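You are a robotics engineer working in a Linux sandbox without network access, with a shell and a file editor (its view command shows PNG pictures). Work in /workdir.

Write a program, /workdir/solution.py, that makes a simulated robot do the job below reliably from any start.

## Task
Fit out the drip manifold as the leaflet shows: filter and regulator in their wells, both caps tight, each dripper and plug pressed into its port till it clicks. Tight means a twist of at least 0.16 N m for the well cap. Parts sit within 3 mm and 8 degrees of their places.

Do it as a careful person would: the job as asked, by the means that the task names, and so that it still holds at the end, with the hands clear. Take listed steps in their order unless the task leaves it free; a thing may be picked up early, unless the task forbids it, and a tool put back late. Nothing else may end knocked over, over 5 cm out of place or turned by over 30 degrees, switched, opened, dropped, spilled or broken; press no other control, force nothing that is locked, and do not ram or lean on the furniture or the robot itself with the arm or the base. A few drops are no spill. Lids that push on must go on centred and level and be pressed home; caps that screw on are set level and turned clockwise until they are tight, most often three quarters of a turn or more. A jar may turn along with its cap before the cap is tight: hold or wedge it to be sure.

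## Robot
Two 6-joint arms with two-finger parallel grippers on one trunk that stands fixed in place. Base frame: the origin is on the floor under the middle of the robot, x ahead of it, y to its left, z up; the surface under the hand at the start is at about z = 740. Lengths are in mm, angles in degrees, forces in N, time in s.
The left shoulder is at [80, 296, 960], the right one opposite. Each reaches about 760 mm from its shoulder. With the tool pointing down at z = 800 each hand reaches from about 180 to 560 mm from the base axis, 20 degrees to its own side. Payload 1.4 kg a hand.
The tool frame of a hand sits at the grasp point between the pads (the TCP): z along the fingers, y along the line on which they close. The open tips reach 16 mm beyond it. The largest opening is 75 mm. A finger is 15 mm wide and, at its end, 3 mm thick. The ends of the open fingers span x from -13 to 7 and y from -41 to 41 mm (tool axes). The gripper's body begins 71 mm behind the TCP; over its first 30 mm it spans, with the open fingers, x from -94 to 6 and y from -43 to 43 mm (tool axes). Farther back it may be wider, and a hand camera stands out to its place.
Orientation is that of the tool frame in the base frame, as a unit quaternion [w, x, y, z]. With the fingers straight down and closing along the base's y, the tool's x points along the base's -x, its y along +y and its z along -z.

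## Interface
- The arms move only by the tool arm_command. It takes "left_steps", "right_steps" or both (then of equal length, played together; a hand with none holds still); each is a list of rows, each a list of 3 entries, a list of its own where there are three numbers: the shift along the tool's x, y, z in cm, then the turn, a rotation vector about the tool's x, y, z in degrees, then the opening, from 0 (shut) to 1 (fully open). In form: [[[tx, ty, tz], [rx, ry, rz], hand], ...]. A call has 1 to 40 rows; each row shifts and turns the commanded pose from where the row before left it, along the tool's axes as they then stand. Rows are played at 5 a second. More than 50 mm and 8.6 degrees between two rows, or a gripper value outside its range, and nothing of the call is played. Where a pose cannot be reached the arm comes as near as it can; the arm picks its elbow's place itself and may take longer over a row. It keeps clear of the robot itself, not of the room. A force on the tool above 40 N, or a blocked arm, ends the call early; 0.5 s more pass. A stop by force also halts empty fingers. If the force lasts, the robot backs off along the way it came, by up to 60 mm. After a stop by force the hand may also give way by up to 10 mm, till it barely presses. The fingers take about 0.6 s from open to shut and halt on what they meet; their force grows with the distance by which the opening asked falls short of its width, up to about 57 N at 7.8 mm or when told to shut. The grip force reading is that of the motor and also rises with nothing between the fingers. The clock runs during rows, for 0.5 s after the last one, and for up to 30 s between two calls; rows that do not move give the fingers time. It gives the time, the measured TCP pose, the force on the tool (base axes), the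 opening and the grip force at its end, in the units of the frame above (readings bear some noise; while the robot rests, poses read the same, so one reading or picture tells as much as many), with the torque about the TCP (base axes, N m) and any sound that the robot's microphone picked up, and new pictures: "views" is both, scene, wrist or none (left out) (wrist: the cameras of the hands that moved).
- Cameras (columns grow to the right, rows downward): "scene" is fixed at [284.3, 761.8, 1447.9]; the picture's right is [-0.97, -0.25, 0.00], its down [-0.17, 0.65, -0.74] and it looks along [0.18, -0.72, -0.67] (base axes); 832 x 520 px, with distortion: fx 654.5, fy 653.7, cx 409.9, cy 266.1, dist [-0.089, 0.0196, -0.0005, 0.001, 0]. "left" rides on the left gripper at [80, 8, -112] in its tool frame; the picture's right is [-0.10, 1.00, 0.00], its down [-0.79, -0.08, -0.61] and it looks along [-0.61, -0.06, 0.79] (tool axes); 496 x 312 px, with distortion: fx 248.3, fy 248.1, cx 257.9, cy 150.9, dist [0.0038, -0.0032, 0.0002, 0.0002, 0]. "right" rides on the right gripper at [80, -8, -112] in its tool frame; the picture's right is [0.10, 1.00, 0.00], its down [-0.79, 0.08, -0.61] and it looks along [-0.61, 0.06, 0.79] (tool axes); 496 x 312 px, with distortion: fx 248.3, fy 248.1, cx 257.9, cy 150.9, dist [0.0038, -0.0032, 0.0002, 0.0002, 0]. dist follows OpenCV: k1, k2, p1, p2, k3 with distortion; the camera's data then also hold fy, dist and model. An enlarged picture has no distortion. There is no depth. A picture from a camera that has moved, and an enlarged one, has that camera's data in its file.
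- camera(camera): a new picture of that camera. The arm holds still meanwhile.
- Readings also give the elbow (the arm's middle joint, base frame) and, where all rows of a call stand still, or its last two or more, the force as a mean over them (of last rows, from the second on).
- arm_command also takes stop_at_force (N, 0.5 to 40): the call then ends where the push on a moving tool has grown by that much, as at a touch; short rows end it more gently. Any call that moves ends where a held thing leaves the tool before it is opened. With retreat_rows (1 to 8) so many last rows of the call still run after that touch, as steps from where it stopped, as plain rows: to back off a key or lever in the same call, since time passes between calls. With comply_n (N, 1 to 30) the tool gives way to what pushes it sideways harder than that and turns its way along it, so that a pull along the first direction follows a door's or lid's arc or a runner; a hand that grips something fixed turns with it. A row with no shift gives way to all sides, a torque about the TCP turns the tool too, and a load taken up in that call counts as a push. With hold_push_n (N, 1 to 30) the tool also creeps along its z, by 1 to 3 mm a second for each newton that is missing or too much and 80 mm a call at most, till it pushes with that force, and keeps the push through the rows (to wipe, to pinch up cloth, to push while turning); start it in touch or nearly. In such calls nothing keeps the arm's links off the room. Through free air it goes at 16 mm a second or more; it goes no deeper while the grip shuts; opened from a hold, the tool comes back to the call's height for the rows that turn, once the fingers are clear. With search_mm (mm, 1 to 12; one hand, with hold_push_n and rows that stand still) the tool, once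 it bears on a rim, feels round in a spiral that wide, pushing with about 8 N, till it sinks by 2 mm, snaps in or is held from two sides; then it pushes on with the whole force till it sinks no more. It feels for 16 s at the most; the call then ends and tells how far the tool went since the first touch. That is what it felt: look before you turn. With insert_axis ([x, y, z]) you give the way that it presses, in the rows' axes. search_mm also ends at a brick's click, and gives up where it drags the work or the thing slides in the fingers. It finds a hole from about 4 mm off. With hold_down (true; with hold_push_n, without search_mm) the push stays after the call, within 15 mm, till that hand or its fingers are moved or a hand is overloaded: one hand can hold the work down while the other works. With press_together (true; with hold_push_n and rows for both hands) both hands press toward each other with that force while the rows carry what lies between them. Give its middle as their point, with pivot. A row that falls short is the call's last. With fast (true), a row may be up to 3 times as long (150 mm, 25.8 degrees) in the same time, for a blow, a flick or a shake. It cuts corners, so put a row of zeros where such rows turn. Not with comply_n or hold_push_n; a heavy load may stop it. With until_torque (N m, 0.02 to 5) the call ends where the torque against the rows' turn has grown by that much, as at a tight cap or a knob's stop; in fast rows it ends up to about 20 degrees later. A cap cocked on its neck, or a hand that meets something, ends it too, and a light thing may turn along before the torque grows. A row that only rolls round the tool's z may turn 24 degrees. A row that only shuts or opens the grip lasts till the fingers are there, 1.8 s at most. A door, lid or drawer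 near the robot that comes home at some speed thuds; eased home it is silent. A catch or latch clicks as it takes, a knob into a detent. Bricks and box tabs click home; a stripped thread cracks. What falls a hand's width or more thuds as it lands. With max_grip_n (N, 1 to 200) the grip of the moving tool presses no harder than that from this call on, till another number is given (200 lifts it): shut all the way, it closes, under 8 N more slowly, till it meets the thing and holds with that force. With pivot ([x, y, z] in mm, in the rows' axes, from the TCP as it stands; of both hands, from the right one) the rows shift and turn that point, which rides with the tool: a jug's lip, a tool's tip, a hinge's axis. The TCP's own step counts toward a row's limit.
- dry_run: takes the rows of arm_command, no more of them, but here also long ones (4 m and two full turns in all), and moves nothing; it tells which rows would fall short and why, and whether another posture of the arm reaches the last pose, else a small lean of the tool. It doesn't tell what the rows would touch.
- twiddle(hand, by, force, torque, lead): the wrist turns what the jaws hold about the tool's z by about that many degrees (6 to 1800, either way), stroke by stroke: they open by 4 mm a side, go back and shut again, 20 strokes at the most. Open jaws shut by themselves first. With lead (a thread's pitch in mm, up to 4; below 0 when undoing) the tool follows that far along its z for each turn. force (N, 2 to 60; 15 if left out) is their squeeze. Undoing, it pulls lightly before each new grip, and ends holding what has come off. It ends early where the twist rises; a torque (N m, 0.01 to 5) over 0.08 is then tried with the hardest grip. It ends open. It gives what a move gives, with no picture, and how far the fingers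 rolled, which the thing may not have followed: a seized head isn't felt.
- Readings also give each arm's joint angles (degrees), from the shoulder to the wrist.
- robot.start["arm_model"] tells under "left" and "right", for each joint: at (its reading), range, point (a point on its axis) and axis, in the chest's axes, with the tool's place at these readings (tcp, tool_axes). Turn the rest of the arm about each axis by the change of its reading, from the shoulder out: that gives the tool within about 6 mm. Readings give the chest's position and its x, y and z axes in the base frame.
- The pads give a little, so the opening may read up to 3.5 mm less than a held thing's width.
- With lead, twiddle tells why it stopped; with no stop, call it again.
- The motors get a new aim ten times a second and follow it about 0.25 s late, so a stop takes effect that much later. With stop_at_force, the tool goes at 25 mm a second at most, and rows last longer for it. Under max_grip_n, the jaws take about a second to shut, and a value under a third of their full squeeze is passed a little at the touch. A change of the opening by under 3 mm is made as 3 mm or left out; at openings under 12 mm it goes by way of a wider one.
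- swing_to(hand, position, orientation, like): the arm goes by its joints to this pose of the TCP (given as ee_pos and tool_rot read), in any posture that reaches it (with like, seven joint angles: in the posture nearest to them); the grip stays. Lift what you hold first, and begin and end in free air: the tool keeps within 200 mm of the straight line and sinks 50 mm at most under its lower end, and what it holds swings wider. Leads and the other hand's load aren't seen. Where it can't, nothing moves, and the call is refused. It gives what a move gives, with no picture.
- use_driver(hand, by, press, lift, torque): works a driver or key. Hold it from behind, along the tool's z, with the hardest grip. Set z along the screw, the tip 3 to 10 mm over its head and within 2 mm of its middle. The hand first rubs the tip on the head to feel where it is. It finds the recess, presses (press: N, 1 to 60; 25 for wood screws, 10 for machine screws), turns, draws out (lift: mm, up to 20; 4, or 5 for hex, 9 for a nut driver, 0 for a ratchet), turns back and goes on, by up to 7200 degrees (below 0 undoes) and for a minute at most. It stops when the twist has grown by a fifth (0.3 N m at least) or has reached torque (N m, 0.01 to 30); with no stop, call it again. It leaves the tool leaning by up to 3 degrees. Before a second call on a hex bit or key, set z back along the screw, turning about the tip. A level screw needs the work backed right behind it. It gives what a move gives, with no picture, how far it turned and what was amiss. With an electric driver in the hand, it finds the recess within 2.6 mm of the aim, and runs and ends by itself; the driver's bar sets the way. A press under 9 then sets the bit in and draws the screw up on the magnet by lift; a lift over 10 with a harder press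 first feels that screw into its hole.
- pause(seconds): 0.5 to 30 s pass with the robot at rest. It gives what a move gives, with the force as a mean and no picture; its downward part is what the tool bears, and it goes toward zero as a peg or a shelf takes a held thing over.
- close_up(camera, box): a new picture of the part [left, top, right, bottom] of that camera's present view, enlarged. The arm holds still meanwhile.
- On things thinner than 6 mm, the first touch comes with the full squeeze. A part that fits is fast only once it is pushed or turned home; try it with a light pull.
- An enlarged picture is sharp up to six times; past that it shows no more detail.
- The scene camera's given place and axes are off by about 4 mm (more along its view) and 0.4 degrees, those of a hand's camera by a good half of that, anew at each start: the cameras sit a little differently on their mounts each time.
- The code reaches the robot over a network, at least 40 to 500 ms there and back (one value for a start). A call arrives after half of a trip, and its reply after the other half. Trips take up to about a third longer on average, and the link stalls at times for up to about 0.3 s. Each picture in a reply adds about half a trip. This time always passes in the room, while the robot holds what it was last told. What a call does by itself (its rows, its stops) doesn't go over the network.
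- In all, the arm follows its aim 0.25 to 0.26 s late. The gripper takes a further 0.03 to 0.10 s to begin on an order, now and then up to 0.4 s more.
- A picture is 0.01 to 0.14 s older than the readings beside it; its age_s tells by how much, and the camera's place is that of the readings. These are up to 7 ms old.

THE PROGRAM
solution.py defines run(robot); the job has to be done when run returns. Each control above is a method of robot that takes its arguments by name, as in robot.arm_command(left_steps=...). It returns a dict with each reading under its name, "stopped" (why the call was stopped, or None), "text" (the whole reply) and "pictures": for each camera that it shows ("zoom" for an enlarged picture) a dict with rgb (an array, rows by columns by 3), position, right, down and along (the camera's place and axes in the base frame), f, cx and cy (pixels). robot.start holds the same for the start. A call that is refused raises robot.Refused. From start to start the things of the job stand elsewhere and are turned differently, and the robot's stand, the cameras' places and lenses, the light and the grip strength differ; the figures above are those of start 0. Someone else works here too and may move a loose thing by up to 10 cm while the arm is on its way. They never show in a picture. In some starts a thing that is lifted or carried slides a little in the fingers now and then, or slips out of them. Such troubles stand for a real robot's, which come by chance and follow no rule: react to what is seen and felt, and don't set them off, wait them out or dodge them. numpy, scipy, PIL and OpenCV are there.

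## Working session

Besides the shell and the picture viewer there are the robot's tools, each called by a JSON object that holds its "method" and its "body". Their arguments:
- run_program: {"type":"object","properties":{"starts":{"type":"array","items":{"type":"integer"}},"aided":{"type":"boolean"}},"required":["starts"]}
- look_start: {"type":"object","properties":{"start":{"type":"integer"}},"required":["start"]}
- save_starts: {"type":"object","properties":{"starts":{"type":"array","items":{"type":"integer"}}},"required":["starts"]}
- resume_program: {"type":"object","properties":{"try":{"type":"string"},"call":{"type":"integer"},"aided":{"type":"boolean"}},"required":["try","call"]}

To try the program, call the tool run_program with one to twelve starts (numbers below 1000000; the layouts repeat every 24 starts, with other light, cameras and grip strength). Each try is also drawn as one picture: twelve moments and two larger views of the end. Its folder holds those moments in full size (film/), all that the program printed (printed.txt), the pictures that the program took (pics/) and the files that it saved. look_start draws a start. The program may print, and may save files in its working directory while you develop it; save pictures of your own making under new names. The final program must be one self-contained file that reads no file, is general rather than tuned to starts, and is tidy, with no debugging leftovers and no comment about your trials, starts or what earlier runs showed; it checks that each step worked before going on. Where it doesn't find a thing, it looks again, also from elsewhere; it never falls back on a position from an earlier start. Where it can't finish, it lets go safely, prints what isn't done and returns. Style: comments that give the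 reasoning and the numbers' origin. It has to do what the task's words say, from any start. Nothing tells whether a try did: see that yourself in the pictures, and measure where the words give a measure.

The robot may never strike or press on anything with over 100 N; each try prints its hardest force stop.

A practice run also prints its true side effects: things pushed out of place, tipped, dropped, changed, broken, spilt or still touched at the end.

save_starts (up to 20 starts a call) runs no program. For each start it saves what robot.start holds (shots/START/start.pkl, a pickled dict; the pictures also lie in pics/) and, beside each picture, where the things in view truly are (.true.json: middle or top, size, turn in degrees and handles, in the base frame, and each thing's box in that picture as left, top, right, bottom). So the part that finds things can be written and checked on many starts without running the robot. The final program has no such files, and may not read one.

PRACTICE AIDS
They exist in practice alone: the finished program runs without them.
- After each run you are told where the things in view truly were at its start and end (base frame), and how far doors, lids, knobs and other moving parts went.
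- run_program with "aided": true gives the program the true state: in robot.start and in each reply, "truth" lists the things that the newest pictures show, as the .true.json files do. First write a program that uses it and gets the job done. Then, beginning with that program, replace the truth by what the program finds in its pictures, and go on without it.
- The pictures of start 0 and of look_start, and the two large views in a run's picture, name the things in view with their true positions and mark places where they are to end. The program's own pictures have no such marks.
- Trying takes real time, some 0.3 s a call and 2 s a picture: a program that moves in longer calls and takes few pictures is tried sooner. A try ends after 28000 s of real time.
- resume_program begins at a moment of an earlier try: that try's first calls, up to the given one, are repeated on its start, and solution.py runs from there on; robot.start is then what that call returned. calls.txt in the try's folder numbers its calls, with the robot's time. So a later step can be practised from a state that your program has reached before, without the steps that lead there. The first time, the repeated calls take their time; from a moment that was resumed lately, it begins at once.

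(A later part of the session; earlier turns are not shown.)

```bash
cd /workdir; cat src/75_hands.py
```

```text
# --------------------------------------------------------------------------------------
# The hands' work. Each step checks its own outcome and raises a Setback where it failed.
# --------------------------------------------------------------------------------------

# Where to try for a port, in mm from where it is seen: away from the camera, which is the unsure
# direction, and across. The port's chamfer takes a barb from 2 mm off.
SEARCH = [(0, 0), (0, 0), (2, 0), (-2, 0), (0, 0), (0, 1.7), (0, -1.7), (4, 0), (-4, 0), (2, 1.7), (-2, -1.7), (2, -1.7), (-2, 1.7)]
THREAD_PITCH, THREAD_LENGTH = 3.0, 9.0      # mm, from how a cap sinks as it is turned
# 0.16 N m are asked for. The rest covers the wrist's friction, which wavers by 0.1 N m; the pads slip at 0.9.
TIGHT = 0.45


class Hands:
    def __init__(self, place, eyes):
        self.place, self.eyes = place, eyes

    def come_over(self, arm, tool, height=HOVER):
        arm.local = np.eye(4)
        self.place.travel(arm, arm.solve(raised(tool, height))[0])

    def close_round(self, arm, tool, force=200):
        """Down over a part, with a halt above it to line up, and shut: gently first, so that it isn't flicked away."""
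        if arm.tool[2, 3] > tool[2, 3] + 25:
            arm.move(raised(tool, 22), 8)
            arm.settle(raised(tool, 22), 2.0)
        arm.move(tool, 5)
        arm.settle(tool, 1.3)
        arm.set_fingers(0, min(force, 25))
        arm.set_fingers(0, force)

    def let_go(self, arm):
        """Unwind the joints first, or the hand would spring when the fingers open."""
        arm.follow([arm.joints] * 2, touching=True)
        arm.held = None
        arm.set_fingers(arm.width + 12)
        arm.move(raised(arm.tool, HOVER), 10)
        arm.reset_aim()

    def pick_up(self, part, hold):
        arm = hold.arm
        arm.opening = hold.opening
        self.come_over(arm, hold.tool)
        # Close to the board, what counts is the place of the part and the fingers against the board's.
        if Body(MANIFOLD, self.place.manifold).distance(part.middle[None], 99)[0] < 30:
            self.eyes.correct_near(arm, part.middle)
        tool = self.eyes.look_again(arm, part) @ hold.tool
        change, room = inv(hold.tool) @ tool, self.place.room(arm, np.array([tool, raised(tool, 22)]), hold.opening, [part])
        if norm(change[:3, 3]) > 12 or norm(rotvec(change)) > 12 or room.min() < -1.5:
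            raise Setback(f"the {part.kind.name} lies otherwise than it seemed")
        self.close_round(arm, tool, 25 if hold.grip.skew else 200)
        grip = inv(arm.tool) @ part.place
        arm.held, arm.grip = part, pose((0, hold.grip.pose[1, 3] - grip[1, 3], 0)) @ grip
        self.taken_at = arm.tool
        arm.move(raised(arm.tool, HOVER), 10)
        self.eyes.check_hold(arm)

    def hold_for(self, arm, goal):
        """How to set the held part at a goal, as it now sits in the fingers."""
        return hold_to_set(self.place, arm, arm.held, goal, Grip(1, arm.grip, arm.width + 1, None, None))

    def set_down(self, arm, goal=None):
        """Lay the held part on the bench: at a goal, else at any free place, else where it came from."""
        part, hold = arm.held, NO_HOLD if goal is None else self.hold_for(arm, goal)
        if not hold.merit:
            hold = max((self.hold_for(arm, goal) for goal in free_places(self.place, part)), key=lambda hold: hold.merit)
        tool = hold.tool if hold.merit else raised(self.taken_at, 3)
        self.come_over(arm, tool)
        arm.move(raised(tool, 8), 10)
        arm.settle(raised(tool, 8), 3.0)
        arm.move(raised(tool, -3), 4, touching=True)
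        part.place = raised(tool, -3) @ arm.grip
        self.let_go(arm)
        self.eyes.look_again(arm, part)

    def shift(self, plan):
        self.pick_up(plan.part, plan.take)
        self.set_down(plan.take.arm, plan.goal)

    def rake(self, stroke):
        """Reach over a part with shut fingers, bear on it lightly and draw it along."""
        arm, part = stroke.arm, stroke.part
        arm.opening = RAKE_OPENING
        self.come_over(arm, stroke.start)
        part_was = part.middle
        self.eyes.look_again(arm, part)
        if norm(part.middle - part_was) > 12:
            raise Setback(f"the {part.kind.name} lies otherwise than it seemed")
        start, end = (pose(part.middle - part_was) @ tool for tool in (stroke.start, stroke.end))
        arm.move(raised(start, 15), 8)
        arm.settle(raised(start, 15), 2.0)
        arm.move(start, 4, touching=True)
        arm.move(end, 4, touching=True)
        part.place = blend(start, end, 0.8) @ inv(start) @ part.place      # it slips a little under the fingers
        arm.move(raised(end, HOVER), 10)
        self.eyes.look_again(arm, part)

    def line_up(self, arm, seat):
        """Bring the held part 10 mm above a seat's mouth and measure both with the same camera.
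        Gives the tool pose at which the part is in the seat."""
        for _ in range(3):
            hold = self.hold_for(arm, seat.rest)
            if not hold.merit:
                break
            self.come_over(arm, hold.tool, seat.depth + 30)
            arm.move(raised(hold.tool, seat.depth + 10), 8)
            seen = self.eyes.check_hold(arm)
            now = hold.tool @ arm.grip
            if seen and angle(now[:3, 2], UP) < 3:
                self.eyes.correct_near(arm, seat.mouth)
                return pose(seat.rest[:3, 3] - now[:3, 3]) @ about(now[:3, 3], align(now[:3, 2], UP)) @ hold.tool
        raise Setback(f"the {arm.held.kind.name} sits badly in the fingers")

    def insert(self, arm, seat):
        """Set the held part into its seat with a light hand, and let go once it is seen to be caught there."""
        def sunk():
            return seat.mouth[2] - (arm.tool @ arm.grip)[2, 3]

        clicks = arm.clicks
        for i, offset in enumerate(SEARCH):
            if i % 4 == 0:
                tool = self.line_up(arm, seat)
            aside = rot(z=heading(seat.mouth - (tool @ arm.mount)[:3, 3])) @ (*offset, 0)
            hover = arm.tool_at(arm.solve(pose(aside + seat.depth * UP) @ tool)[0] - 3 * arm.sinking)
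            arm.move(hover, 8)
            arm.settle(hover, 0.8, arm.grip[:3, 3])
            arm.follow([arm.joints + (more - sunk()) * arm.sinking for more in (0, 2, 4)], push=1.5)
            # A cap sinks too little for its entry to be felt.
            if sunk() > 3 or seat.kind is CAP:
                for push in (3, 6):
                    if sunk() < seat.depth - 1:
                        arm.move(pose(aside) @ tool, 5, push=push)
                # The links bend and the part may slide, so only a look tells how deep it is.
                arm.follow([arm.joints], push=1.5)
                self.eyes.check_hold(arm)
                self.eyes.correct_near(arm, seat.mouth)
                if sunk() > seat.catch:
                    seat.part, seat.fast = arm.held, seat.clicks and arm.clicks > clicks
                    seat.part.place = raised(seat.rest, seat.depth - sunk())
                    return self.let_go(arm)
                arm.move(raised(arm.tool, sunk() + 20), 8, touching=True)
                tool = self.line_up(arm, seat)
        raise Setback(f"the {seat.kind.name} doesn't go in")

    def confirm(self, arm, seat):
        if not self.eyes.sits_right(arm, seat):
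            raise Setback(f"the {seat.kind.name} doesn't seem to sit right")

    def press(self, seat):
        """Press a part home with the shut fingertips, on a dripper to both sides of its nozzle. At a lean of
        12 degrees the wrist is right above them and doesn't give way."""
        solid, tips = seat.kind.solid, (5, 0, 16)
        face = solid.z[solid.r > 0.75 * seat.kind.radius].max()
        ways = [Grip(1 - abs(lean - 12) / 50, pose(tips, pointing(0, lean).T) @ pose(-(face + 2.5) * UP), 2, lean, 0)
                for lean in range(6, 37, 6)]
        hold = best_take(self.place, seat.part, seat.home, dict.fromkeys(self.place.arms, ways))
        if not hold.merit:
            raise Setback(f"no hand gets above the {seat.kind.name}")
        arm, clicks = hold.arm, hold.arm.clicks
        arm.opening = 40
        self.come_over(arm, raised(hold.tool, seat.height))
        self.confirm(arm, seat)
        arm.opening = hold.opening
        self.close_round(arm, raised(hold.tool, seat.height), 15)
        home = raised(arm.tool, hold.tool[2, 3] - arm.tool[2, 3] - 2.5)
        # Touch first: in the air, winding up the wrist would swing the tips aside.
        arm.follow([arm.joints + more * arm.sinking for more in (2, 4)], push=2)
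        try:
            # A fit takes up to 25 N. At a reading of 40 N the robot would back off.
            for push in range(6, 39 if seat.clicks else 27, 4):
                if arm.clicks > clicks or arm.tool[2, 3] < home[2, 3] - 12 or norm(arm.reply[arm.side + "_force"]) > 33:
                    break
                arm.move(raised(home, min(0, arm.tool[2, 3] - home[2, 3] - 1)), 5, push=push)
        finally:
            seat.fast = seat.clicks and arm.clicks > clicks
        self.let_go(arm)
        self.confirm(arm, seat)
        # A part that stays silent under the full push was home already if it is seen that low; else it stands 1 mm higher.
        if seat.clicks and not seat.fast and seat.height > 0.4:
            raise Setback(f"the {seat.kind.name} didn't click")
        seat.fast = seat.clicks

    def plan_stroke(self, seat):
        """The arm and its poses, 3 degrees apart, for the longest clockwise stroke round a cap.
        At a lean of 15 degrees the wrist is right above the cap and hardly moves."""
        strokes = []
        for arm in self.place.arms:
            for lean in range(10, 41, 5):
                tools = np.array([pose(seat.home[:3, 3] + 22 * UP, pointing(-turn, lean)) for turn in range(0, 720, 3)])
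                joints, spare = arm.solve(tools)
                clear = (self.place.room(arm, tools, 62, [seat.part]) > 3) & (spare > 4) & (joints[:, 2] > 42)
                runs = np.split(tools, np.flatnonzero(~clear | (np.diff(joints[:, 5], prepend=0) < 0)))
                stroke = max(runs, key=len)[1:]
                strokes.append((len(stroke) * (1 - abs(lean - 15) / 50), arm, stroke))
        return max(strokes, key=lambda choice: choice[0])[1:]

    def screw(self, seat):
        """Turn a cap clockwise, stroke by stroke, till it resists."""
        arm, stroke = self.plan_stroke(seat)
        arm.opening = 62
        self.come_over(arm, raised(stroke[-1], THREAD_LENGTH))
        self.confirm(arm, seat)
        height, twists = seat.height, []
        arm.move(raised(stroke[-1], height + 3), 8)
        while not seat.fast and height > -THREAD_LENGTH / 2:
            arm.set_fingers(62)
            back = arm.solve(raised(stroke[::3], max(height, 0) + 2))[0][::-1]
            arm.follow(back)
            # What the wrist reads while it turns in free air is its own friction.
            arm.follow(back[-2:-1])
            twists.append(arm.reply[arm.side + "_moment"][2])
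            self.close_round(arm, raised(stroke[3], max(height, 0)))
            if abs(arm.width - 2 * CAP.radius) > 5:
                break
            start, turn, twist = arm.tool, 0, 0
            while turn < 3 * (len(stroke) - 4) and not seat.fast:
                # The twist rises over the last 20 degrees, so steps of 12 can't pass it by.
                turn = min(turn + (12 if twist < 0.12 else 2), 3 * (len(stroke) - 4))
                arm.move(raised(about(seat.mouth, rot(z=-turn)) @ start, -THREAD_PITCH * turn / 360), 16, push=3)
                twist = arm.reply[arm.side + "_moment"][2] - np.median(twists)
                seat.fast = twist > TIGHT
            height -= THREAD_PITCH * turn / 360
            arm.follow([arm.joints], touching=True)
        seat.part.place = seat.home if seat.fast else seat.rest
        self.let_go(arm)
        if not seat.fast:
            raise Setback("a cap doesn't get tight")
        self.confirm(arm, seat)

    def recover(self):
        """After a setback: hands empty and in free air."""
        for arm in self.place.arms:
            if arm.held is None and arm.opening == 0:
                arm.set_fingers(arm.width + 12)
            if arm.stopped:
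                arm.back_off()
            elif self.place.room(arm, arm.tool[None], arm.width)[0] < 8:
                arm.move(raised(arm.tool, HOVER), 10)
            if arm.held is not None:
                self.eyes.check_hold(arm)
                self.set_down(arm)
```

```bash
cd /workdir; cat src/65_eyes.py src/80_job.py
```

```text
# --------------------------------------------------------------------------------------
# Looking: finding the things, and finding out by how much the arms' readings are off.
# --------------------------------------------------------------------------------------

KINDS = [FILTER, REGULATOR, CAP, RED_DRIPPER, GREEN_DRIPPER, BLUE_DRIPPER, PLUG]
WORK_ZONE = np.array([370, 580])    # half the size of the bench that is searched, in the manifold's frame


class Eyes:
    def __init__(self, place):
        self.place, self.robot = place, place.robot
        self.scene_pose, self.bench_colour = camera_pose(self.robot.start["pictures"]["scene"]), np.ones(3)
        self.last_seen = []         # where parts went missing

    def scene(self, points=None):
        return View(close_up(self.robot, "scene", self.scene_pose, points), self.scene_pose, self.bench_colour)

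    def colour_of_bench(self, views):
        colours = []
        for view in views:
            pixels = view.grid(6)[0]
            points = on_level(view, pixels, BENCH_Z)
            bare = ((abs(points[:, :2] - (450, 0)) < (230, 480)).all(1) & view.shows(points)
                    & ~self.place.things().hides(view.eye, points))
            colours.append(view.rgb[pixels[bare, 1], pixels[bare, 0]])
        return np.median(np.vstack(colours), axis=0)

    def find_manifold(self, view, look):
        """The board's colour gives its middle and its length; the whole model, on an enlarged picture,
        tells which end is which. Gives the motion that would put that picture's camera right."""
        found = [patch for patch, _ in patches(view, BOARD, BOARD_TOP) if norm(patch[0, :2]) < 900]
        for first in found[:3]:
            points = np.vstack([patch for patch in found if norm(patch.mean(0) - first.mean(0)) < 200])
            middle = np.r_[cv2.minAreaRect(points[:, :2].astype(np.float32))[0], BENCH_Z]
            yaw = heading(np.linalg.svd(points - points.mean(0), full_matrices=False)[2][0])
            guesses, fits = [pose(middle, rot(z=yaw + turn)) for turn in (90, -90)], []
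            near = look(apply(guesses[0], cube(30 * UP, np.array([100, 215, 35]))))
            for guess in guesses:
                for shift, turn in (((30, 30, 0.1), (0.01, 0.01, 8)), (6, (0.1, 0.1, 2))):
                    freedom = Freedom(guess[:3, 3], shift, turn)
                    guess = fit_colours(near, Body(MANIFOLD + PIPE, guess), freedom) @ guess
                motion, quality = fit_edges([near], Body(MANIFOLD, guess), Freedom(middle, 8, (1, 1, 2)),
                                            Body(PIPE, guess), reach=5, gap=2.5)
                fits.append((quality, motion @ guess))
            quality, seen = max(fits, key=lambda fit: fit[0])
            if quality > GOOD_FIT:
                # The manifold lies flat on the bench, so whatever else the fit says is the camera's error.
                self.place.manifold = pose((*seen[:2, 3], BENCH_Z), rot(z=heading(seen[:, 0])))
                return self.place.manifold @ inv(seen)

    def in_reach(self, point):
        """Whether a point is on the stretch of bench round the manifold that the arms can get at."""
        return (abs(apply(inv(self.place.manifold), point)[:2]) < WORK_ZONE).all()

    def find_leaflet(self, view):
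        """It stands somewhere behind the manifold. The wall is as pale as it is, so its pictures lead the search."""
        guess, others = self.place.manifold @ pose((225, 0, 0)), self.place.things(but=[LEAFLET])
        for shift in ((40, 90, 0.1), (15, 20, 0.1)):
            freedom = Freedom(guess[:3, 3], shift, (0.01, 0.01, 4))
            guess = fit_colours(view, Body(LEAFLET + LEAFLET_PICTURES, guess), freedom, others) @ guess
        self.place.leaflet = fit_edges([view], Body(LEAFLET, guess), freedom, others, reach=15, gap=5)[0] @ guess

    def find_block(self, view):
        others = self.place.things(but=[DRIPPER_BLOCK])
        for patch, area in patches(view, BLOCK, 14, others):
            if area > 4000 and self.in_reach(patch.mean(0)):
                middle, size, turn = cv2.minAreaRect(patch[:, :2].astype(np.float32))
                guess = pose((*middle, BENCH_Z), rot(z=turn + 90 * (size[0] < size[1])))
                freedom = Freedom(guess[:3, 3], (8, 8, 0.1), (0.01, 0.01, 4))
                start = fit_colours(view, Body(DRIPPER_BLOCK, guess), freedom, others)
                motion, quality = fit_edges([view], Body(DRIPPER_BLOCK, guess), freedom, others, 4, 3, start)
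                if quality > GOOD_FIT or self.place.block is None:
                    self.place.block = motion @ guess

    def sight_manifold(self, view, freedom, rough=False):
        """Put a picture's camera where the manifold in it says that it is. Tells whether that worked."""
        body, others = Body(MANIFOLD, self.place.manifold), self.place.things(but=[MANIFOLD])
        start = fit_colours(view, body + Body(PIPE, self.place.manifold), freedom) if rough else np.eye(4)
        motion, quality = max((fit_edges([view], body, freedom, others, reach, 2.5, start) for reach in (3, 7)),
                              key=lambda fit: fit[1])
        if quality > GOOD_FIT:
            view.place = inv(motion) @ view.place
        return quality > GOOD_FIT

    def sight_from_postures(self, arm):
        """Look at the manifold from postures that differ as much as can be, each with another opening.
        The fingers' outlines tell how the camera sits on the hand."""
        place = self.place
        targets = apply(place.manifold, [(0, -60, BODY_TOP), (0, 40, BODY_TOP)])
        choice = np.array([joints for target in targets for joints in place.viewpoints(arm, target, 290)])
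        taken, views, states = [choice[abs(choice - arm.joints).max(1).argmin()]], [], []
        for _ in range(5):
            taken.append(choice[norm(choice[:, None] - taken).min(1).argmax()])
        for joints, width in zip(sorted(taken, key=lambda joints: joints[5]), (15, 75, 30, 60, 15, 75)):
            arm.opening = width
            place.travel(arm, joints)
            views.append(arm.look())
            states.append((arm.read - arm.slack, arm.tool, arm.width))
        arm.bench_colour = self.colour_of_bench(views)
        for view in views:
            view.rgb /= arm.bench_colour
        arm.mount = fit_mount(views, [width for _, _, width in states], arm.mount)
        sightings = []
        for view, (read, tool, width) in zip(views, states):
            view.place, view.cover = tool @ arm.mount, arm.cover(width)
            if self.sight_manifold(view, Freedom(tool[:3, 3], 12, 3.5), rough=True):
                sightings.append((read, view.place @ inv(arm.mount)))
        calibrate(arm, sightings)

    def missing(self):
        return [kind for kind in KINDS if sum(part.kind is kind for part in self.place.parts) < kind.count]

    def spot_parts(self, look, points=None):
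        """Add the missing parts that a camera sees. Each patch of a part's colour and about its size
        is checked in an enlarged picture. Gives the spots that stay in doubt."""
        place, doubts = self.place, []
        view = even_out(look(points), place.things())
        for paint in {kind.paint for kind in self.missing()}:
            for patch, area in patches(view, paint, 12, place.things(), place.fixtures(MANIFOLD, DRIPPER_BLOCK)):
                spot = patch.mean(0)
                likely = [kind for kind in self.missing() if kind.paint == paint and 0.5 < area / kind.radius ** 2 < 14]
                if not likely or not self.in_reach(spot) or place.things().hides(view.eye, spot[None])[0]:
                    continue
                near = even_out(look(cube(spot, max(kind.height for kind in likely))), place.things())
                fits = {kind: fit_resting_part(near, kind, spot, place.things()) for kind in likely}
                found = [Part(kind, fit.place) for kind, fit in fits.items() if fit.quality > GOOD_FIT]
                if found:
                    place.parts.append(max(found, key=lambda part: evidence(near, part.kind.at(part.place), place.things())))
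                else:
                    doubts.append(spot)
        return doubts

    def survey(self):
        """Look over the bench with the scene camera, a quarter at a time."""
        doubts = []
        for arm in self.place.arms:
            self.place.park(arm)
        self.find_block(self.scene(apply(self.place.manifold, cube(np.array([0, -280, 0]), np.array([220, 180, 0])))))
        for corner in cube(0, np.r_[WORK_ZONE, 0])[::2]:
            if self.missing():
                quarter = cube(0.45 * corner + 25 * UP, 0.55 * abs(corner) + 25 * UP)
                doubts += self.spot_parts(self.scene, apply(self.place.manifold, quarter))
        return doubts

    def face(self, target, distance, slant=0, count=1):
        """Bring a hand's camera to look at a point from about that slant, one after the other from up to
        `count` sides. Yields the arm each time."""
        eyes = []
        for arm in sorted(self.place.arms, key=lambda arm: norm(target - shoulder(arm.side)) + 100 * arm.is_parked):
            for joints in self.place.viewpoints(arm, target, distance, slant):
                eye = (arm.tool_at(joints) @ arm.mount)[:3, 3]
                if len(eyes) < count and all(angle(eye - target, other - target) > 25 for other in eyes):
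                    eyes.append(eye)
                    arm.opening = 75
                    self.place.travel(arm, joints)
                    yield arm

    def sweep(self, spots, kinds):
        """Look at one spot after another with the hands' cameras, while a part of some kinds is missing."""
        for spot in spots:
            if set(kinds) & set(self.missing()):
                for arm in self.face(spot, 300):
                    self.spot_parts(arm.look)

    def seek(self, kinds):
        """Look for missing parts: where one was last seen, with the scene camera, where that was in doubt, all over."""
        self.sweep(self.last_seen[-1:], kinds)
        if set(kinds) & set(self.missing()):
            spots = [(x, y, 10) for y in (-200, 0, 200, -400, 400) for x in (0, 170, -200)]
            self.sweep(self.survey()[:4] + list(apply(self.place.manifold, spots)), kinds)

    def correct_near(self, arm, point):
        """Take out what is left of an arm's error by a look at the manifold round a point,
        or else at all of it. Gives the picture, or None where the manifold can't be made out."""
        for points, spread in ((cube(point, np.array([55, 55, 25])), 2.5), (None, 6)):
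            view = arm.look(points)
            before = view.place
            if arm.held is not None:
                view.cover += arm.held.kind.at(inv(arm.mount) @ arm.grip)
            if self.sight_manifold(view, Freedom(point, spread, spread / 6), rough=points is None):
                arm.local = view.place @ inv(before) @ arm.local
                return view

    def sits_right(self, arm, seat):
        """Look whether a part is caught in its seat and straight, or if it has been made fast, whether it is home."""
        view, kind = self.correct_near(arm, seat.mouth + (10 + seat.height / 2) * UP), seat.kind
        if view is None:
            return False
        view.shaded, others = True, self.place.things([seat.part])
        highest = seat.mouth[2] - seat.home[2, 3] - seat.catch + 2
        fit = max((refit(view, kind, raised(seat.home, height), (0.3, 0.3, 3), (2, 2, 0.1), others)
                   for height in np.arange(0, highest, 3)), key=lambda fit: evidence(view, kind.at(fit.place), others))
        height, tilt = (fit.place - seat.home)[2, 3], angle(fit.place[:3, 2], UP)
        aside = norm((apply(fit.place, kind.middle) - seat.mouth)[:2])
        # The task allows 3 mm and 8 degrees. What isn't down yet can still lean a little more.
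        right = (fit.quality > GOOD_FIT and aside < 2.5 + 0.1 * height and tilt < 6 + 0.15 * height
                 and -2.5 < height < (2.5 if seat.fast else highest))
        if right:
            seat.part.place = raised(seat.home, height)
        return right

    def look_again(self, arm, part):
        """Bring a loose part's pose up to date. Gives the motion from the old pose to the new."""
        view = even_out(arm.look(cube(part.middle, part.kind.height / 2 + 16)), self.place.things())
        fit = fit_resting_part(view, part.kind, part.middle, self.place.things([part]))
        if fit.quality < GOOD_FIT and part.kind is FILTER:
            view.shaded = True
            fit = best_fit([fit, fit_resting_part(view, part.kind, part.middle, self.place.things([part]))])
        if fit.quality < FAIR_FIT:
            self.lose(part, "isn't where it was")
        motion = (pose(apply(fit.place, part.kind.middle) - part.middle)
                  @ about(part.middle, align(part.place[:3, 2], fit.place[:3, 2])))
        part.place = motion @ part.place
        return motion

    def lose(self, part, how):
        self.place.parts.remove(part)
        self.last_seen.append(np.r_[part.middle[:2], BENCH_Z + 10])
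        raise Setback(f"a {part.kind.name} {how}")

    def feel_hold(self, arm):
        if arm.width < 2:
            part, arm.held = arm.held, None
            part.place = arm.tool @ arm.grip
            self.lose(part, "isn't in the fingers")

    def check_hold(self, arm):
        """See whether a part is still in the fingers, and how. Tells whether its pose could be made out."""
        self.feel_hold(arm)
        kind, others = arm.held.kind, self.place.things().moved(inv(arm.tool))
        if others.hides(arm.mount[:3, 3], apply(arm.grip, [kind.necks[0] * UP]))[0]:
            return False
        view = arm.look(apply(arm.tool @ arm.grip, cube(kind.middle, kind.solid.bounds[1] + 7)))
        view.place, view.shaded = arm.mount, True
        grip, quality = fit_held_part(view, kind, arm.grip, others)
        if quality > FAIR_FIT:
            arm.grip = grip
        return quality > FAIR_FIT

    def get_bearings(self):
        place = self.place
        for arm in place.arms:
            arm.reset_aim()
            place.park(arm)
        view = self.scene(cube(np.array([480, -50, BENCH_Z]), np.array([200, 480, 0])))
        self.bench_colour = self.colour_of_bench([view])
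        view.rgb /= self.bench_colour
        error = self.find_manifold(view, self.scene)
        if error is None:
            raise Setback("the manifold is nowhere to be seen")
        self.scene_pose = error @ self.scene_pose
        self.find_leaflet(self.scene(apply(place.manifold, cube(np.array([300, 0, 130]), np.array([150, 380, 130])))))
        self.survey()
        for arm in place.arms[::-1]:
            self.sight_from_postures(arm)


def calibrate(arm, sightings):
    """Find the errors of the arm's base, joints and camera with which its readings give the poses that were seen.
    The spreads are the errors to be expected; the fingers have already fixed the camera's shift."""
    base, mount = Freedom(shoulder(arm.side), (9, 9, 4), 0.8), Freedom(np.zeros(3), 0.6, 0.3)

    def misfit(unknowns):
        at_camera, at_base, offsets, sag, shift = np.split(unknowns, [6, 12, 18, 24])
        arm.base, arm.offsets, arm.sag = base.motion(at_base), offsets * (0.4, 0.8, 0.6, 3.5, 2, 2), SAG * (1 + 0.5 * sag)
        # In the posture that the arm began in, the shift about makes up for the offsets.
        true, read = (forward(arm.side, arm.first_read + off)[6, :3, 3] for off in (arm.offsets, 0))
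        arm.shift = read - true + 3 * shift
        misses = [inv(seen) @ arm.tool_at(read + arm.misreading(read)) @ mount.motion(at_camera) for read, seen in sightings]
        # The play in the joints leaves about 0.6 mm and 0.2 degrees unexplained; a miss far beyond that counts less.
        misses = np.ravel([(miss[:3, 3] / 0.6, rotvec(miss) / 0.2) for miss in misses])
        return np.r_[misses / (1 + (misses / 4) ** 2) ** 0.25, unknowns]

    best = least_squares(misfit, np.zeros(27)).x
    misfit(best)
    arm.mount = mount.motion(best[:6]) @ arm.mount


def fit_mount(views, widths, mount):
    """The camera's pose in the tool frame. To fit one motion to pictures of different openings,
    each picture gets its own pair of fingers."""
    for view in views:
        view.place, view.cover = mount, GRIPPER_RAIL.moved(inv(mount))
    motion = fit_edges(views, [fingers(width, 3) for width in widths], Freedom(np.zeros(3), 3, 0.05), reach=4, gap=1)[0]
    return inv(motion) @ mount


# --------------------------------------------------------------------------------------
# The job.
# --------------------------------------------------------------------------------------

# The leaflet's steps in their order. Its view from above and the labels on the board give the
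# ports, which are counted from the wells.
STEPS = [(FILTER, [FILTER_WELL]), (REGULATOR, [REGULATOR_WELL]), (CAP, [FILTER_WELL, REGULATOR_WELL]),
         (RED_DRIPPER, [NEAR_PORTS[0], FAR_PORTS[2]]), (GREEN_DRIPPER, [FAR_PORTS[0], NEAR_PORTS[3]]),
         (BLUE_DRIPPER, [NEAR_PORTS[1], FAR_PORTS[3]]), (PLUG, [FAR_PORTS[1], NEAR_PORTS[2]])]


class Seat:
    """Where a part belongs: its pose when it is home, and at rest when it has only been set in. It is
    caught once its foot is some way past the mouth. A cap's way is too short to tell that for sure."""

    def __init__(self, kind, spot, manifold):
        self.kind, self.part, self.fast, self.done = kind, None, False, False
        self.in_well, self.clicks = kind in (FILTER, REGULATOR), spot in NEAR_PORTS + FAR_PORTS
        mouth, home, proud, self.catch = ((WELL_TOP, 25.5, 6.0, 7.0) if self.in_well else
                                          (PORT_TOP, 40.1, 1.2, 4.0) if self.clicks else (WELL_TOP, 54.0, THREAD_LENGTH, -0.5))
        self.home, self.rest = (manifold @ pose((*spot, height)) for height in (home, home + proud))
        self.mouth, self.depth = apply(manifold, (*spot, mouth)), mouth - home - proud

    @property
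    def height(self):
        """How far above home its part was last seen."""
        return (self.part.place - self.home)[2, 3]


class Job:
    def __init__(self, robot):
        self.place = Workplace(robot)
        self.eyes = Eyes(self.place)
        self.hands = Hands(self.place, self.eyes)
        self.troubles, self.seats = (Setback, robot.Refused), []

    def inspect(self, seat):
        """Look at a seat from up to three sides. A part that none of them shows rightly in it counts as loose again."""
        for arm in self.eyes.face(seat.mouth + 10 * UP, 220, slant=45, count=3):
            if self.eyes.sits_right(arm, seat):
                return
        part, seat.part, seat.fast, seat.done = seat.part, None, False, False
        self.eyes.lose(part, "isn't in its seat")

    def loose(self, kind):
        return [part for part in self.place.parts if part.kind is kind and all(seat.part is not part for seat in self.seats)]

    def make_handier(self, choices, least=0.0):
        """Move one of some parts, each with its grips for its seat, to where it is easier to take: by
        carrying it or by raking it. Tells whether there was a way with more than the least merit."""
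        ways = [way for part, for_seat in choices
                for way in (plan_shifting(self.place, part, for_seat), plan_raking(self.place, part))]
        way = max(ways, key=lambda way: way.merit)
        if way.merit > least:
            (self.hands.rake if isinstance(way, Stroke) else self.hands.shift)(way)
        return way.merit > least

    def gather(self):
        """Bring nearer each part that no hand would get at once the manifold is full."""
        self.eyes.seek(KINDS)
        for part in 2 * self.place.parts:       # one stroke of the rake may not be enough
            full = copy(self.place)
            full.parts = [part] + [Part(seat.kind, seat.home) for seat in self.seats
                                   if KINDS.index(seat.kind) < KINDS.index(part.kind)]
            if best_take(full, part, part.place, dict.fromkeys(full.arms, grips(part.kind))).merit < 0.3:
                seat = next(seat for seat in self.seats if seat.kind is part.kind)
                self.make_handier([(part, grips_at_seat(full, part, seat.rest))])

    def fetch(self, seats):
        """Bring a part to one of some seats, or to a place from which it can be brought there."""
        place, kind = self.place, seats[0].kind
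        self.eyes.seek([kind])
        if not self.loose(kind):
            raise Setback(f"no {kind.name} is to be seen")
        pairs = [(part, seat, grips_at_seat(place, part, seat.rest)) for part in self.loose(kind) for seat in seats]
        take, part, seat = max(((best_take(place, part, part.place, choices), part, seat) for part, seat, choices in pairs),
                               key=lambda choice: choice[0].merit)
        if take.merit < 0.35 and self.make_handier([pair[::2] for pair in pairs[::len(seats)]], take.merit):
            return
        if not take.merit:
            self.eyes.lose(part, "seems to lie where no hand gets at it")
        self.hands.pick_up(part, take)
        self.hands.insert(take.arm, seat)

    def finish(self, seat):
        """Make a part fast that has been set in. The filter and the regulator only need that where they sit tight."""
        if seat.fast or seat.in_well:
            self.inspect(seat)
        if not (seat.fast or seat.in_well and seat.height < 1.5):
            (self.hands.screw if seat.kind is CAP else self.hands.press)(seat)
        seat.done = seat.fast or seat.height < 2

    def fill(self, seats):
        """Do one of the leaflet's steps. What was begun before a setback is first looked at afresh."""
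        for seat in seats:
            if seat.part is not None and not seat.done:
                self.inspect(seat)
        for _ in range(12):     # a part takes two rounds, and one more each time it is shifted
            left = sorted((seat for seat in seats if not seat.done), key=lambda seat: seat.part is None)
            if not left:
                return
            if left[0].part is None:
                self.fetch(left)
            else:
                self.finish(left[0])
        raise Setback(f"the work on the {seats[0].kind.name} doesn't get on")

    def review(self):
        """After a pop, look over all that had clicked. What stands proud has to be pressed again."""
        if any(arm.popped for arm in self.place.arms):
            for seat in self.seats:
                if seat.clicks and seat.done:
                    self.inspect(seat)
                    seat.fast = seat.done = seat.height < 0.3
        for arm in self.place.arms:
            arm.popped = False

    def persist(self, step, *arguments):
        """Do a step, starting it afresh after each setback, till the same one has come a sixth time."""
        setbacks = []
        while True:
            try:
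                self.hands.recover()
                return step(*arguments)
            except self.troubles as trouble:
                setbacks.append(str(trouble))
                if len(setbacks) > 16 or setbacks.count(str(trouble)) > 5:
                    raise
                print("Trying again:", trouble)

    def do(self):
        self.persist(self.eyes.get_bearings)
        self.seats = [Seat(kind, spot, self.place.manifold) for kind, spots in STEPS for spot in spots]
        with suppress(*self.troubles):
            self.persist(self.gather)
        for _ in range(3):
            for kind, _ in STEPS:
                self.persist(self.fill, [seat for seat in self.seats if seat.kind is kind])
            self.persist(self.review)

    def stand_clear(self):
        for arm in self.place.arms:
            with suppress(*self.troubles):
                self.persist(self.place.park, arm)


def run(robot):
    job = Job(robot)
    try:
        job.do()
    except job.troubles as trouble:
        print("Giving up:", trouble)
    job.stand_clear()
    left = [seat.kind.name for seat in job.seats if not seat.done] if job.seats else ["all parts"]
    print("Not fitted: " + ", ".join(left) if left else "All parts are fitted.")
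```

```bash
cd /workdir; cat src/30_things.py src/50_kinematics.py src/60_workplace.py
```

```text
# --------------------------------------------------------------------------------------
# The things of the job. Their sizes are measured from enlarged pictures.
# --------------------------------------------------------------------------------------

# A colour is taken relative to the bench's, which cancels the light and the camera's cast,
# as (log of brightness, red - green, green - blue), the last two as shares of the sum.
# Each paint has a mean and a spread; brightness spreads widely because of shading.
BENCH, BOARD, LABEL, BLOCK, DARK, SIDE, BLACK, WHITE, MESH, TEAL, YELLOW, RED, GREEN, BLUE = range(14)
PAINT_MEAN, PAINT_SPREAD = np.array([
    [(0.00, 0.000, 0.000), (0.30, 0.010, 0.012)],
    [(-0.20, 0.086, 0.050), (0.35, 0.016, 0.016)],
    [(0.33, -0.003, -0.026), (0.25, 0.012, 0.012)],
    [(0.10, 0.039, 0.052), (0.35, 0.012, 0.014)],
    [(-0.70, -0.022, -0.055), (0.30, 0.016, 0.020)],
    [(-1.00, -0.018, -0.050), (0.35, 0.020, 0.024)],
    [(-1.50, -0.012, -0.035), (0.50, 0.025, 0.030)],
    [(0.25, -0.010, -0.032), (0.35, 0.010, 0.011)],
    [(-0.45, -0.020, -0.050), (0.40, 0.014, 0.016)],
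    [(-0.35, -0.210, -0.075), (0.45, 0.050, 0.025)],
    [(-0.05, 0.067, 0.250), (0.45, 0.025, 0.055)],
    [(-0.45, 0.270, 0.000), (0.45, 0.075, 0.025)],
    [(-0.45, -0.200, 0.138), (0.45, 0.060, 0.045)],
    [(-0.35, -0.087, -0.230), (0.45, 0.028, 0.055)]], np.float32).transpose(1, 0, 2)
# Paints that differ only in brightness can't be told apart by colour and stand in for each other.
ALIKE = np.array([BENCH, BOARD, WHITE, BLOCK, DARK, DARK, DARK, WHITE, DARK, TEAL, YELLOW, RED, GREEN, BLUE, BENCH])

BENCH_Z = 740.0


class Kind:
    """A kind of part. Its frame has the origin at its foot and z up when it is fitted.
    The fingers take it across its axis at certain heights, its necks."""

    def __init__(self, name, count, paint, profile, necks, tilts):
        self.name, self.count, self.paint, self.solid, self.necks = name, count, paint, Lathe(profile), necks
        self.radius, self.height = self.solid.r.max(), self.solid.z.max()
        self.middle = UP * self.height / 2
        self.tilts = tilts          # of its axis from upright, in the ways it can rest; the usual one first

    def at(self, place):
        return Body([self.solid], place)

    def resting(self, spot, yaw, tilt):
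        """Its pose on a level surface, with its middle over a spot of that surface."""
        sin, cos = np.sin(np.radians(tilt)), np.cos(np.radians(tilt))
        height = (self.solid.r * sin - (self.solid.z - self.height / 2) * cos).max()
        return pose(spot + height * UP, rot(z=yaw) @ rot(y=tilt)) @ pose(-self.middle)

    def resting_poses(self, spot, step):
        return [self.resting(spot, yaw, tilt) for tilt in self.tilts for yaw in (range(0, 360, step) if tilt % 180 else [0])]

    def rests_as_usual(self, place):
        return abs(angle(place[:3, 2], UP) - self.tilts[0]) < 10


def painted(paint, *corners):
    return [(radius, height, paint) for radius, height in corners]


BARB = (0, 0), (2, 0), (3.2, 2), (3.2, 4), (2.6, 4.5), (2.6, 10)


def dripper(colour, paint):
    profile = (painted(BLACK, *BARB, (11, 10), (11, 14))
               + painted(paint, (11, 23), (9, 25), (2.6, 25), (2.6, 28), (3.2, 28), (2.2, 31), (1.15, 31)) + [(0, 31, BLACK)])
    return Kind(colour + " dripper", 2, paint, profile, [19], (90, 49, 134))


RED_DRIPPER, GREEN_DRIPPER, BLUE_DRIPPER = dripper("red", RED), dripper("green", GREEN), dripper("blue", BLUE)
PLUG = Kind("plug", 2, WHITE, painted(WHITE, *BARB, (9, 10), (9, 24.2), (8.2, 25), (0, 25)), [19], (90, 54, 180))
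FILTER = Kind("filter", 1, WHITE,
              painted(WHITE, (0, 0), (11, 0), (12, 1), (12, 5), (11.4, 5)) + painted(MESH, (11.4, 40))
              + painted(WHITE, (12, 40), (12, 54), (11, 55), (0, 55)), [50, 32], (0, 90, 180))
REGULATOR = Kind("regulator", 1, TEAL,
                 painted(TEAL, (0, 0), (9, 0), (10, 1), (10, 4)) + painted(BLACK, (10, 6))
                 + painted(TEAL, (10, 8), (8.5, 9), (8.5, 30), (10, 31), (10, 34)) + painted(BLACK, (10, 36))
                 + painted(TEAL, (10, 54), (9, 55), (0, 55)), [50, 32], (0, 90, 180))
CAP = Kind("cap", 2, YELLOW, painted(YELLOW, (0, 28), (18, 28), (18, 0), (21, 0), (21, 28.5), (21, 31), (0, 31)),
           [20, 27, 10], (0, 90, 180))

# The manifold's frame lies on the bench under the middle of its board, with y toward the inlet.
BOARD_TOP, BODY_TOP, PORT_TOP, SHOULDER_TOP, WELL_TOP = 12.0, 35.8, 49.4, 53.2, 65.3
FILTER_WELL, REGULATOR_WELL = (0, 118), (0, 45)
NEAR_PORTS, FAR_PORTS = ([(x, -20 - 44 * i) for i in range(4)] for x in (-26, 26))


def manifold_solids():
    def label(x, y, length):
        return Slab((x - 6.6, y - length / 2, BOARD_TOP - 1.5), (x + 6.6, y + length / 2, BOARD_TOP + 0.1), LABEL)

    solids = [Slab((-71.7, -179.5, -1), (71.7, 179.5, BOARD_TOP), BOARD, 1.5),
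              Slab((-41.3, -173.3, BOARD_TOP - 2), (41.3, 1.3, BODY_TOP), DARK, 4)]
    for x, y in NEAR_PORTS + FAR_PORTS:
        port = (painted(SIDE, (0, BODY_TOP), (8.85, BODY_TOP), (8.85, PORT_TOP))
                + painted(DARK, (4, PORT_TOP), (3.4, PORT_TOP - 1)) + painted(BLACK, (3.4, 37), (0, 37)))
        solids += [Lathe(port, pose((x, y, 0))), label(56 * np.sign(x), y, 38.1)]
    for (x, y), bore in ((FILTER_WELL, 12.65), (REGULATOR_WELL, 10.65)):
        well = (painted(SIDE, (0, BOARD_TOP), (20.9, BOARD_TOP), (20.9, SHOULDER_TOP))
                + [(16.5, SHOULDER_TOP, DARK), (16.5, WELL_TOP, SIDE), (bore, WELL_TOP, DARK)]
                + painted(BLACK, (bore, 25), (0, 25)))
        solids += [Lathe(well, pose((x, y, 0))), label(-42, y, 50.1)]
    return solids


MANIFOLD = manifold_solids()
# The feed pipe and its brass inlet are known less exactly, so they are not used for measuring.
PIPE = [Lathe(painted(paint, (0, start), (radius, start), (radius, end), (0, end)), pose((0, 0, 26), rot(x=-90)))
        for paint, radius, start, end in ((DARK, 10, 0, 158), (YELLOW, 15, 158, 176))]
BLOCK_TOP = 18.0
DRIPPER_BLOCK = [Slab((-88, -44, 0), (88, 44, BLOCK_TOP), BLOCK)]


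def on_card(across, up, depth, paint):
    return Hull([rot(y=30) @ (x, y, z) + UP for x in (-depth, 2) for y in across for z in up], paint)


# The leaflet is an A3 card that leans back by 30 degrees on a flat foot; its frame is at its lower edge.
LEAFLET = [on_card((-210, 210), (0, 297), 0, LABEL), Slab((2, -210, 0), (175, 210, 1), LABEL)]
LEAFLET_PICTURES = [on_card((85, 185), (200, 240), 0.2, BOARD), on_card((-50, 50), (35, 70), 0.2, BOARD),
                    on_card((-195, -75), (20, 68), 0.2, BOARD), on_card((-185, -135), (29, 59), 0.4, DARK)]


# --------------------------------------------------------------------------------------
# The robot's build, from its arm model and from pictures. The six joints are counted as:
# yaw (anticlockwise from ahead), shoulder, elbow, wrist pitch, wrist swing (0 in the arm's
# plane) and roll.
# --------------------------------------------------------------------------------------

OUTWARD = {"left": 1, "right": -1}
LINKS = np.array([(0, 0, 0), (20, 0, 0), (0, 0, 264), (-60, 0, 245), (0, 0, 74), (0, 0, 0)], float)
AXES = np.array([(0, 0, 1), (0, 1, 0), (0, 1, 0), (0, 1, 0), (-1, 0, 0), (0, 0, 1)], float)
WRIST_TO_TOOL = np.array([44.0, 0.0, 166.3])
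CRANK = np.arctan2(LINKS[3, 0], LINKS[3, 2])        # radians by which the forearm is set off
# A few degrees inside the joints' ranges. The elbow stays 14 degrees short of straight,
# where the force readings would go wild, and the arm stays ahead of the shoulders.
LOWEST, HIGHEST = np.array([(-100, -70, 28, -85, -85, -116), (100, 110, 168, 87, 85, 116)], float)


def shoulder(side):
    return np.array([60.0, 300.0 * OUTWARD[side], 960.0])


def forward(side, joints):
    """The poses of the six links and of the tool."""
    frames = [pose(shoulder(side))]
    for link, axis, turn in zip(LINKS, AXES, joints):
        frames.append(frames[-1] @ pose(link, rot(*(axis * turn))))
    return np.array(frames[1:] + [frames[-1] @ pose(WRIST_TO_TOOL)])


def inverse(side, tools):
    """The joint angles for one tool pose or many, elbow up; NaN where it is out of reach."""
    x, y, z, position = np.moveaxis(tools[..., :3, :], -1, 0)
    wrist = position - tools[..., :3, :3] @ WRIST_TO_TOOL - shoulder(side)
    ahead = unit(wrist * [1, 1, 0])
    pitch = np.arctan2(-(z * ahead).sum(-1), -z[..., 2])
    swing = np.arcsin(np.clip((z * np.cross(UP, ahead)).sum(-1), -1, 1))
    unrolled = np.sin(pitch)[..., None] * UP - np.cos(pitch)[..., None] * ahead
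    roll = np.arctan2(-(y * unrolled).sum(-1), (x * unrolled).sum(-1))
    _, offset, upper, fore, last, _ = norm(LINKS)
    out, up = norm(wrist[..., :2]) - offset + last * np.sin(pitch), wrist[..., 2] + last * np.cos(pitch)
    span = np.hypot(out, up)
    with np.errstate(invalid="ignore"):
        lean = np.arctan2(out, up) - np.arccos((upper ** 2 + span ** 2 - fore ** 2) / (2 * upper * span))
        bend = np.arccos((span ** 2 - upper ** 2 - fore ** 2) / (2 * upper * fore))
    elbow = bend - CRANK
    return np.degrees(np.stack([np.arctan2(wrist[..., 1], wrist[..., 0]), lean, elbow,
                                np.pi + pitch - lean - elbow, swing, roll], -1))


def elbow_turn(joints, shift):
    """How far the elbow has to turn to shift the wrist, at one posture or many."""
    yaw, lean, elbow = np.radians(joints.T[:3])
    out, bend = shift[0] * np.cos(yaw) + shift[1] * np.sin(yaw), elbow + CRANK
    upper, fore = (out * np.sin(slant) + shift[2] * np.cos(slant) for slant in (lean, lean + bend))
    return -np.degrees((upper / norm(LINKS[3]) + fore / norm(LINKS[2])) / np.sin(bend))


def jacobian(side, joints):
    """The tool's shift (mm) and turn (degrees) for one degree of each joint."""
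    frames = forward(side, joints)
    axes = np.einsum("nij,nj->ni", frames[:6, :3, :3], AXES)
    return np.c_[np.radians(np.cross(axes, frames[6, :3, 3] - frames[:6, :3, 3])), axes].T


# Cross-sections of a finger: z, then x from and to on its pad, then x and height of its back.
FINGER = np.array([(14, -4.6, 5.9, 7.0, 2.4), (0, -16.8, 6, 4.9, 6.1), (-30, -35.7, 3.3, 8.3, 12.2),
                   (-48, -52.5, 5.3, 6.1, 22.6), (-71, -62, 6, 6, 25)])


def finger_corners(width):
    """By finger, section and corner, in the tool frame."""
    one = np.array([[(low, 0, z), (high, 0, z), (back, thick, z), (low, 0.7 * thick, z)]
                    for z, low, high, back, thick in FINGER]) + (0, width / 2, 0)
    return np.array([one, one * [1, -1, 1]])


def fingers(width, pieces=4):
    return Body([Hull(finger[i:i + 2].reshape(-1, 3), SIDE) for finger in finger_corners(width) for i in range(pieces)])


GRIPPER_RAIL = Body([Slab((-94, -66, -100), (8, 66, -62), SIDE)])
STAND = Body([Slab((-100, -455, 800), (165, 455, 896), DARK)])


# A finger's outline from the side: z, the x of its slanting edge (the other is at 7) and its thickness.
FINGER_OUTLINE = [(15, -3.5, 3), (10, -8, 4), (5, -12.5, 5), (0, -17, 6), (-7, -23, 8), (-15, -30, 10),
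                  (-23, -37.5, 12), (-32, -46, 15), (-41, -56, 19), (-49, -72, 22), (-55, -92, 24), (-65, -92, 24)]


@lru_cache
def hand_balls(side):
    """Balls in the tool frame that cover the shut hand, as x, y, z, radius and the share of the opening
    by which they move along y. They include the room that each piece needs, which grows from the
    fingertips back because the wrist's angle is unsure."""
    moving = [(x, sign * y, z, (15 - z) / 25, sign / 2) for z, edge, thick in FINGER_OUTLINE
              for x in np.linspace(edge, 7, 2 - int(edge / 12)) for y in (0, thick) for sign in (1, -1)]
    rail = [(x, y, -80, 15, 0) for x in np.linspace(-83, -3, 6) for y in np.linspace(-33, 33, 5)]
    motor = [(-80, 0, -100, 20, 0)] + [(-43, 0, z, 38, 0) for z in (-115, -140, -166)]
    camera = [(x, 8 * OUTWARD[side], -120, radius, 0) for x, radius in ((15, 13), (40, 13), (62, 13), (86, 21))]
    return np.array(moving + rail + motor + camera)


def arm_balls(side, tools, joints, hand, widths):
    """The middles and radii of balls that cover the arm beyond its elbow, for each of some poses."""
    yaw, lean, pitch = np.radians([joints[:, 0], joints[:, 1], joints[:, 1:4].sum(1)])[..., None]
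    ahead = np.c_[np.cos(yaw), np.sin(yaw), 0 * yaw]
    wrist = tools[:, :3, 3] - tools[:, :3, :3] @ WRIST_TO_TOOL
    elbow = shoulder(side) + LINKS[1, 0] * ahead + LINKS[2, 2] * (np.sin(lean) * ahead + np.cos(lean) * UP)
    knuckle = wrist - LINKS[4, 2] * (np.sin(pitch) * ahead + np.cos(pitch) * UP)
    motor = wrist + 68 * (np.sin(pitch) * UP - np.cos(pitch) * ahead)
    links = np.stack([motor] + [elbow + share * (knuckle - elbow) for share in np.linspace(0, 1, 5)], 1)
    local = hand[:, :3] + widths[:, None, None] * hand[:, 4:] * [0, 1, 0]
    middles = local @ tools[:, :3, :3].transpose(0, 2, 1) + tools[:, None, :3, 3]
    return np.concatenate([middles, links], 1), np.r_[hand[:, 3], np.full(6, 55)]


# --------------------------------------------------------------------------------------
# The workplace: what is where, and how an arm gets about in it.
# --------------------------------------------------------------------------------------

# Detours, as degrees at the joints halfway: the shoulder lifts the hand, the elbow draws it in.
ARCHES = [np.array([0, -lift, draw * lift, 0, 0, 0]) for draw in (0, 0.6, -0.5) for lift in (0, 8, 16, 28, 42, 60)]


class Part:
    def __init__(self, kind, place):
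        self.kind, self.place = kind, place

    @property
    def middle(self):
        return apply(self.place, self.kind.middle)


class Workplace:
    def __init__(self, robot):
        self.robot, self.arms = robot, [Arm(robot, side) for side in OUTWARD]
        self.manifold = self.block = self.leaflet = None
        self.parts = []

    def fixtures(self, *which):
        places = (MANIFOLD, self.manifold), (PIPE, self.manifold), (DRIPPER_BLOCK, self.block), (LEAFLET, self.leaflet)
        return sum((Body(solids, place) for solids, place in places if place is not None and solids in which), Body())

    def things(self, but=()):
        """All that is known to stand on the bench."""
        but = [*but, *(arm.held for arm in self.arms)]
        fixed = STAND + self.fixtures(*(solids for solids in (MANIFOLD, PIPE, DRIPPER_BLOCK, LEAFLET) if solids not in but))
        return sum((part.kind.at(part.place) for part in self.parts if part not in but), fixed)

    def room(self, arm, tools, width, but=(), up_to=25.0):
        """The gap between the arm and all else at each of some tool poses; -99 where it can't reach."""
        joints, spare = arm.solve(tools)
        widths, gaps, reached = np.ones(len(tools)) * width, np.full(len(tools), -99.0), spare >= 0
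        gaps[reached] = self.gaps(arm, tools[reached], joints[reached], widths[reached], but, up_to)
        return gaps

    def gaps(self, arm, tools, joints, widths, but=(), up_to=25.0):
        hand = hand_balls(arm.side)
        if arm.held is not None and arm.held not in but:
            kind = arm.held.kind
            hand = np.vstack([hand] + [(*apply(arm.grip, z * UP), kind.radius + 2, 0) for z in (4, kind.height - 4)])
        middles, radii = arm_balls(arm.side, tools, joints, hand, widths)
        # Heights are known better than places, so a gap to the bench counts threefold.
        free = radii + np.minimum(3 * (middles[..., 2] - radii - BENCH_Z), up_to)
        free = self.things(but).distance(middles.reshape(-1, 3), free.ravel()).reshape(free.shape)
        return (free - radii).min(1)

    def margin(self, arm, path):
        """By how much a way through some joint angles is clearer than the 24 mm it should be. Near its
        ends it can't be much clearer than the ends are."""
        tools = np.array([arm.tool_at(joints) for joints in path])
        gaps = self.gaps(arm, tools, path, np.full(len(path), max(arm.width, arm.opening)))
        ends = gaps[[0, -1]] - 1.5 + 0.15 * norm(tools[:, None, :3, 3] - tools[[0, -1], :3, 3])
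        return (gaps - np.minimum(ends.min(1), 24))[1:-1].min()

    def travel(self, arm, goal):
        """Take an arm to some joint angles, over an arch as high and as far drawn in as the things on the way call for."""
        for other in self.arms:
            if other is not arm and goal is not arm.parked:
                self.park(other)
        start, arm.local = arm.joints, np.eye(4)
        if np.isnan(goal).any():
            raise Setback(f"the {arm.side} arm can't reach there")
        for arch in ARCHES:
            count = int(max(abs(goal - start).max(), 2 * abs(arch).max()) / 5) + 2
            share = (1 - np.cos(np.linspace(0, np.pi, count + 1)))[:, None] / 2
            path = start + share * (goal - start) + arch * np.sqrt(abs(np.sin(np.pi * share)))
            path[1:] = np.clip(path[1:], LOWEST + arm.offsets - 1, HIGHEST + arm.offsets + 1)
            if self.margin(arm, path) >= 0:
                return arm.follow(path[1:])
        raise Setback(f"the {arm.side} arm finds no clear way")

    def park(self, arm):
        if not arm.is_parked:
            self.travel(arm, arm.parked)

    def viewpoints(self, arm, target, distance, slant=0):
        """Joint angles from which the hand's camera sees a point just beyond the fingertips. Those come first
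        that are near and look at about that slant from straight down."""
        sight = unit(np.array([-0.42, 0.0, 0.9]))
        tools = np.array([pose(target, pointing(yaw, lean)) @ pose(-arm.mount[:3, 3] - distance * sight)
                          for yaw in range(-150, 151, 15) for lean in range(-40, 61, 10)])
        tools = tools[(self.room(arm, tools, 75, up_to=30) > 25) & (arm.solve(tools)[1] > 4)]
        joints = arm.solve(tools)[0]
        off = abs(np.degrees(np.arccos(-tools[:, 2, :3] @ sight)) - slant)
        return list(joints[np.argsort(abs(joints - arm.joints).max(1) + 5 * off)])
```

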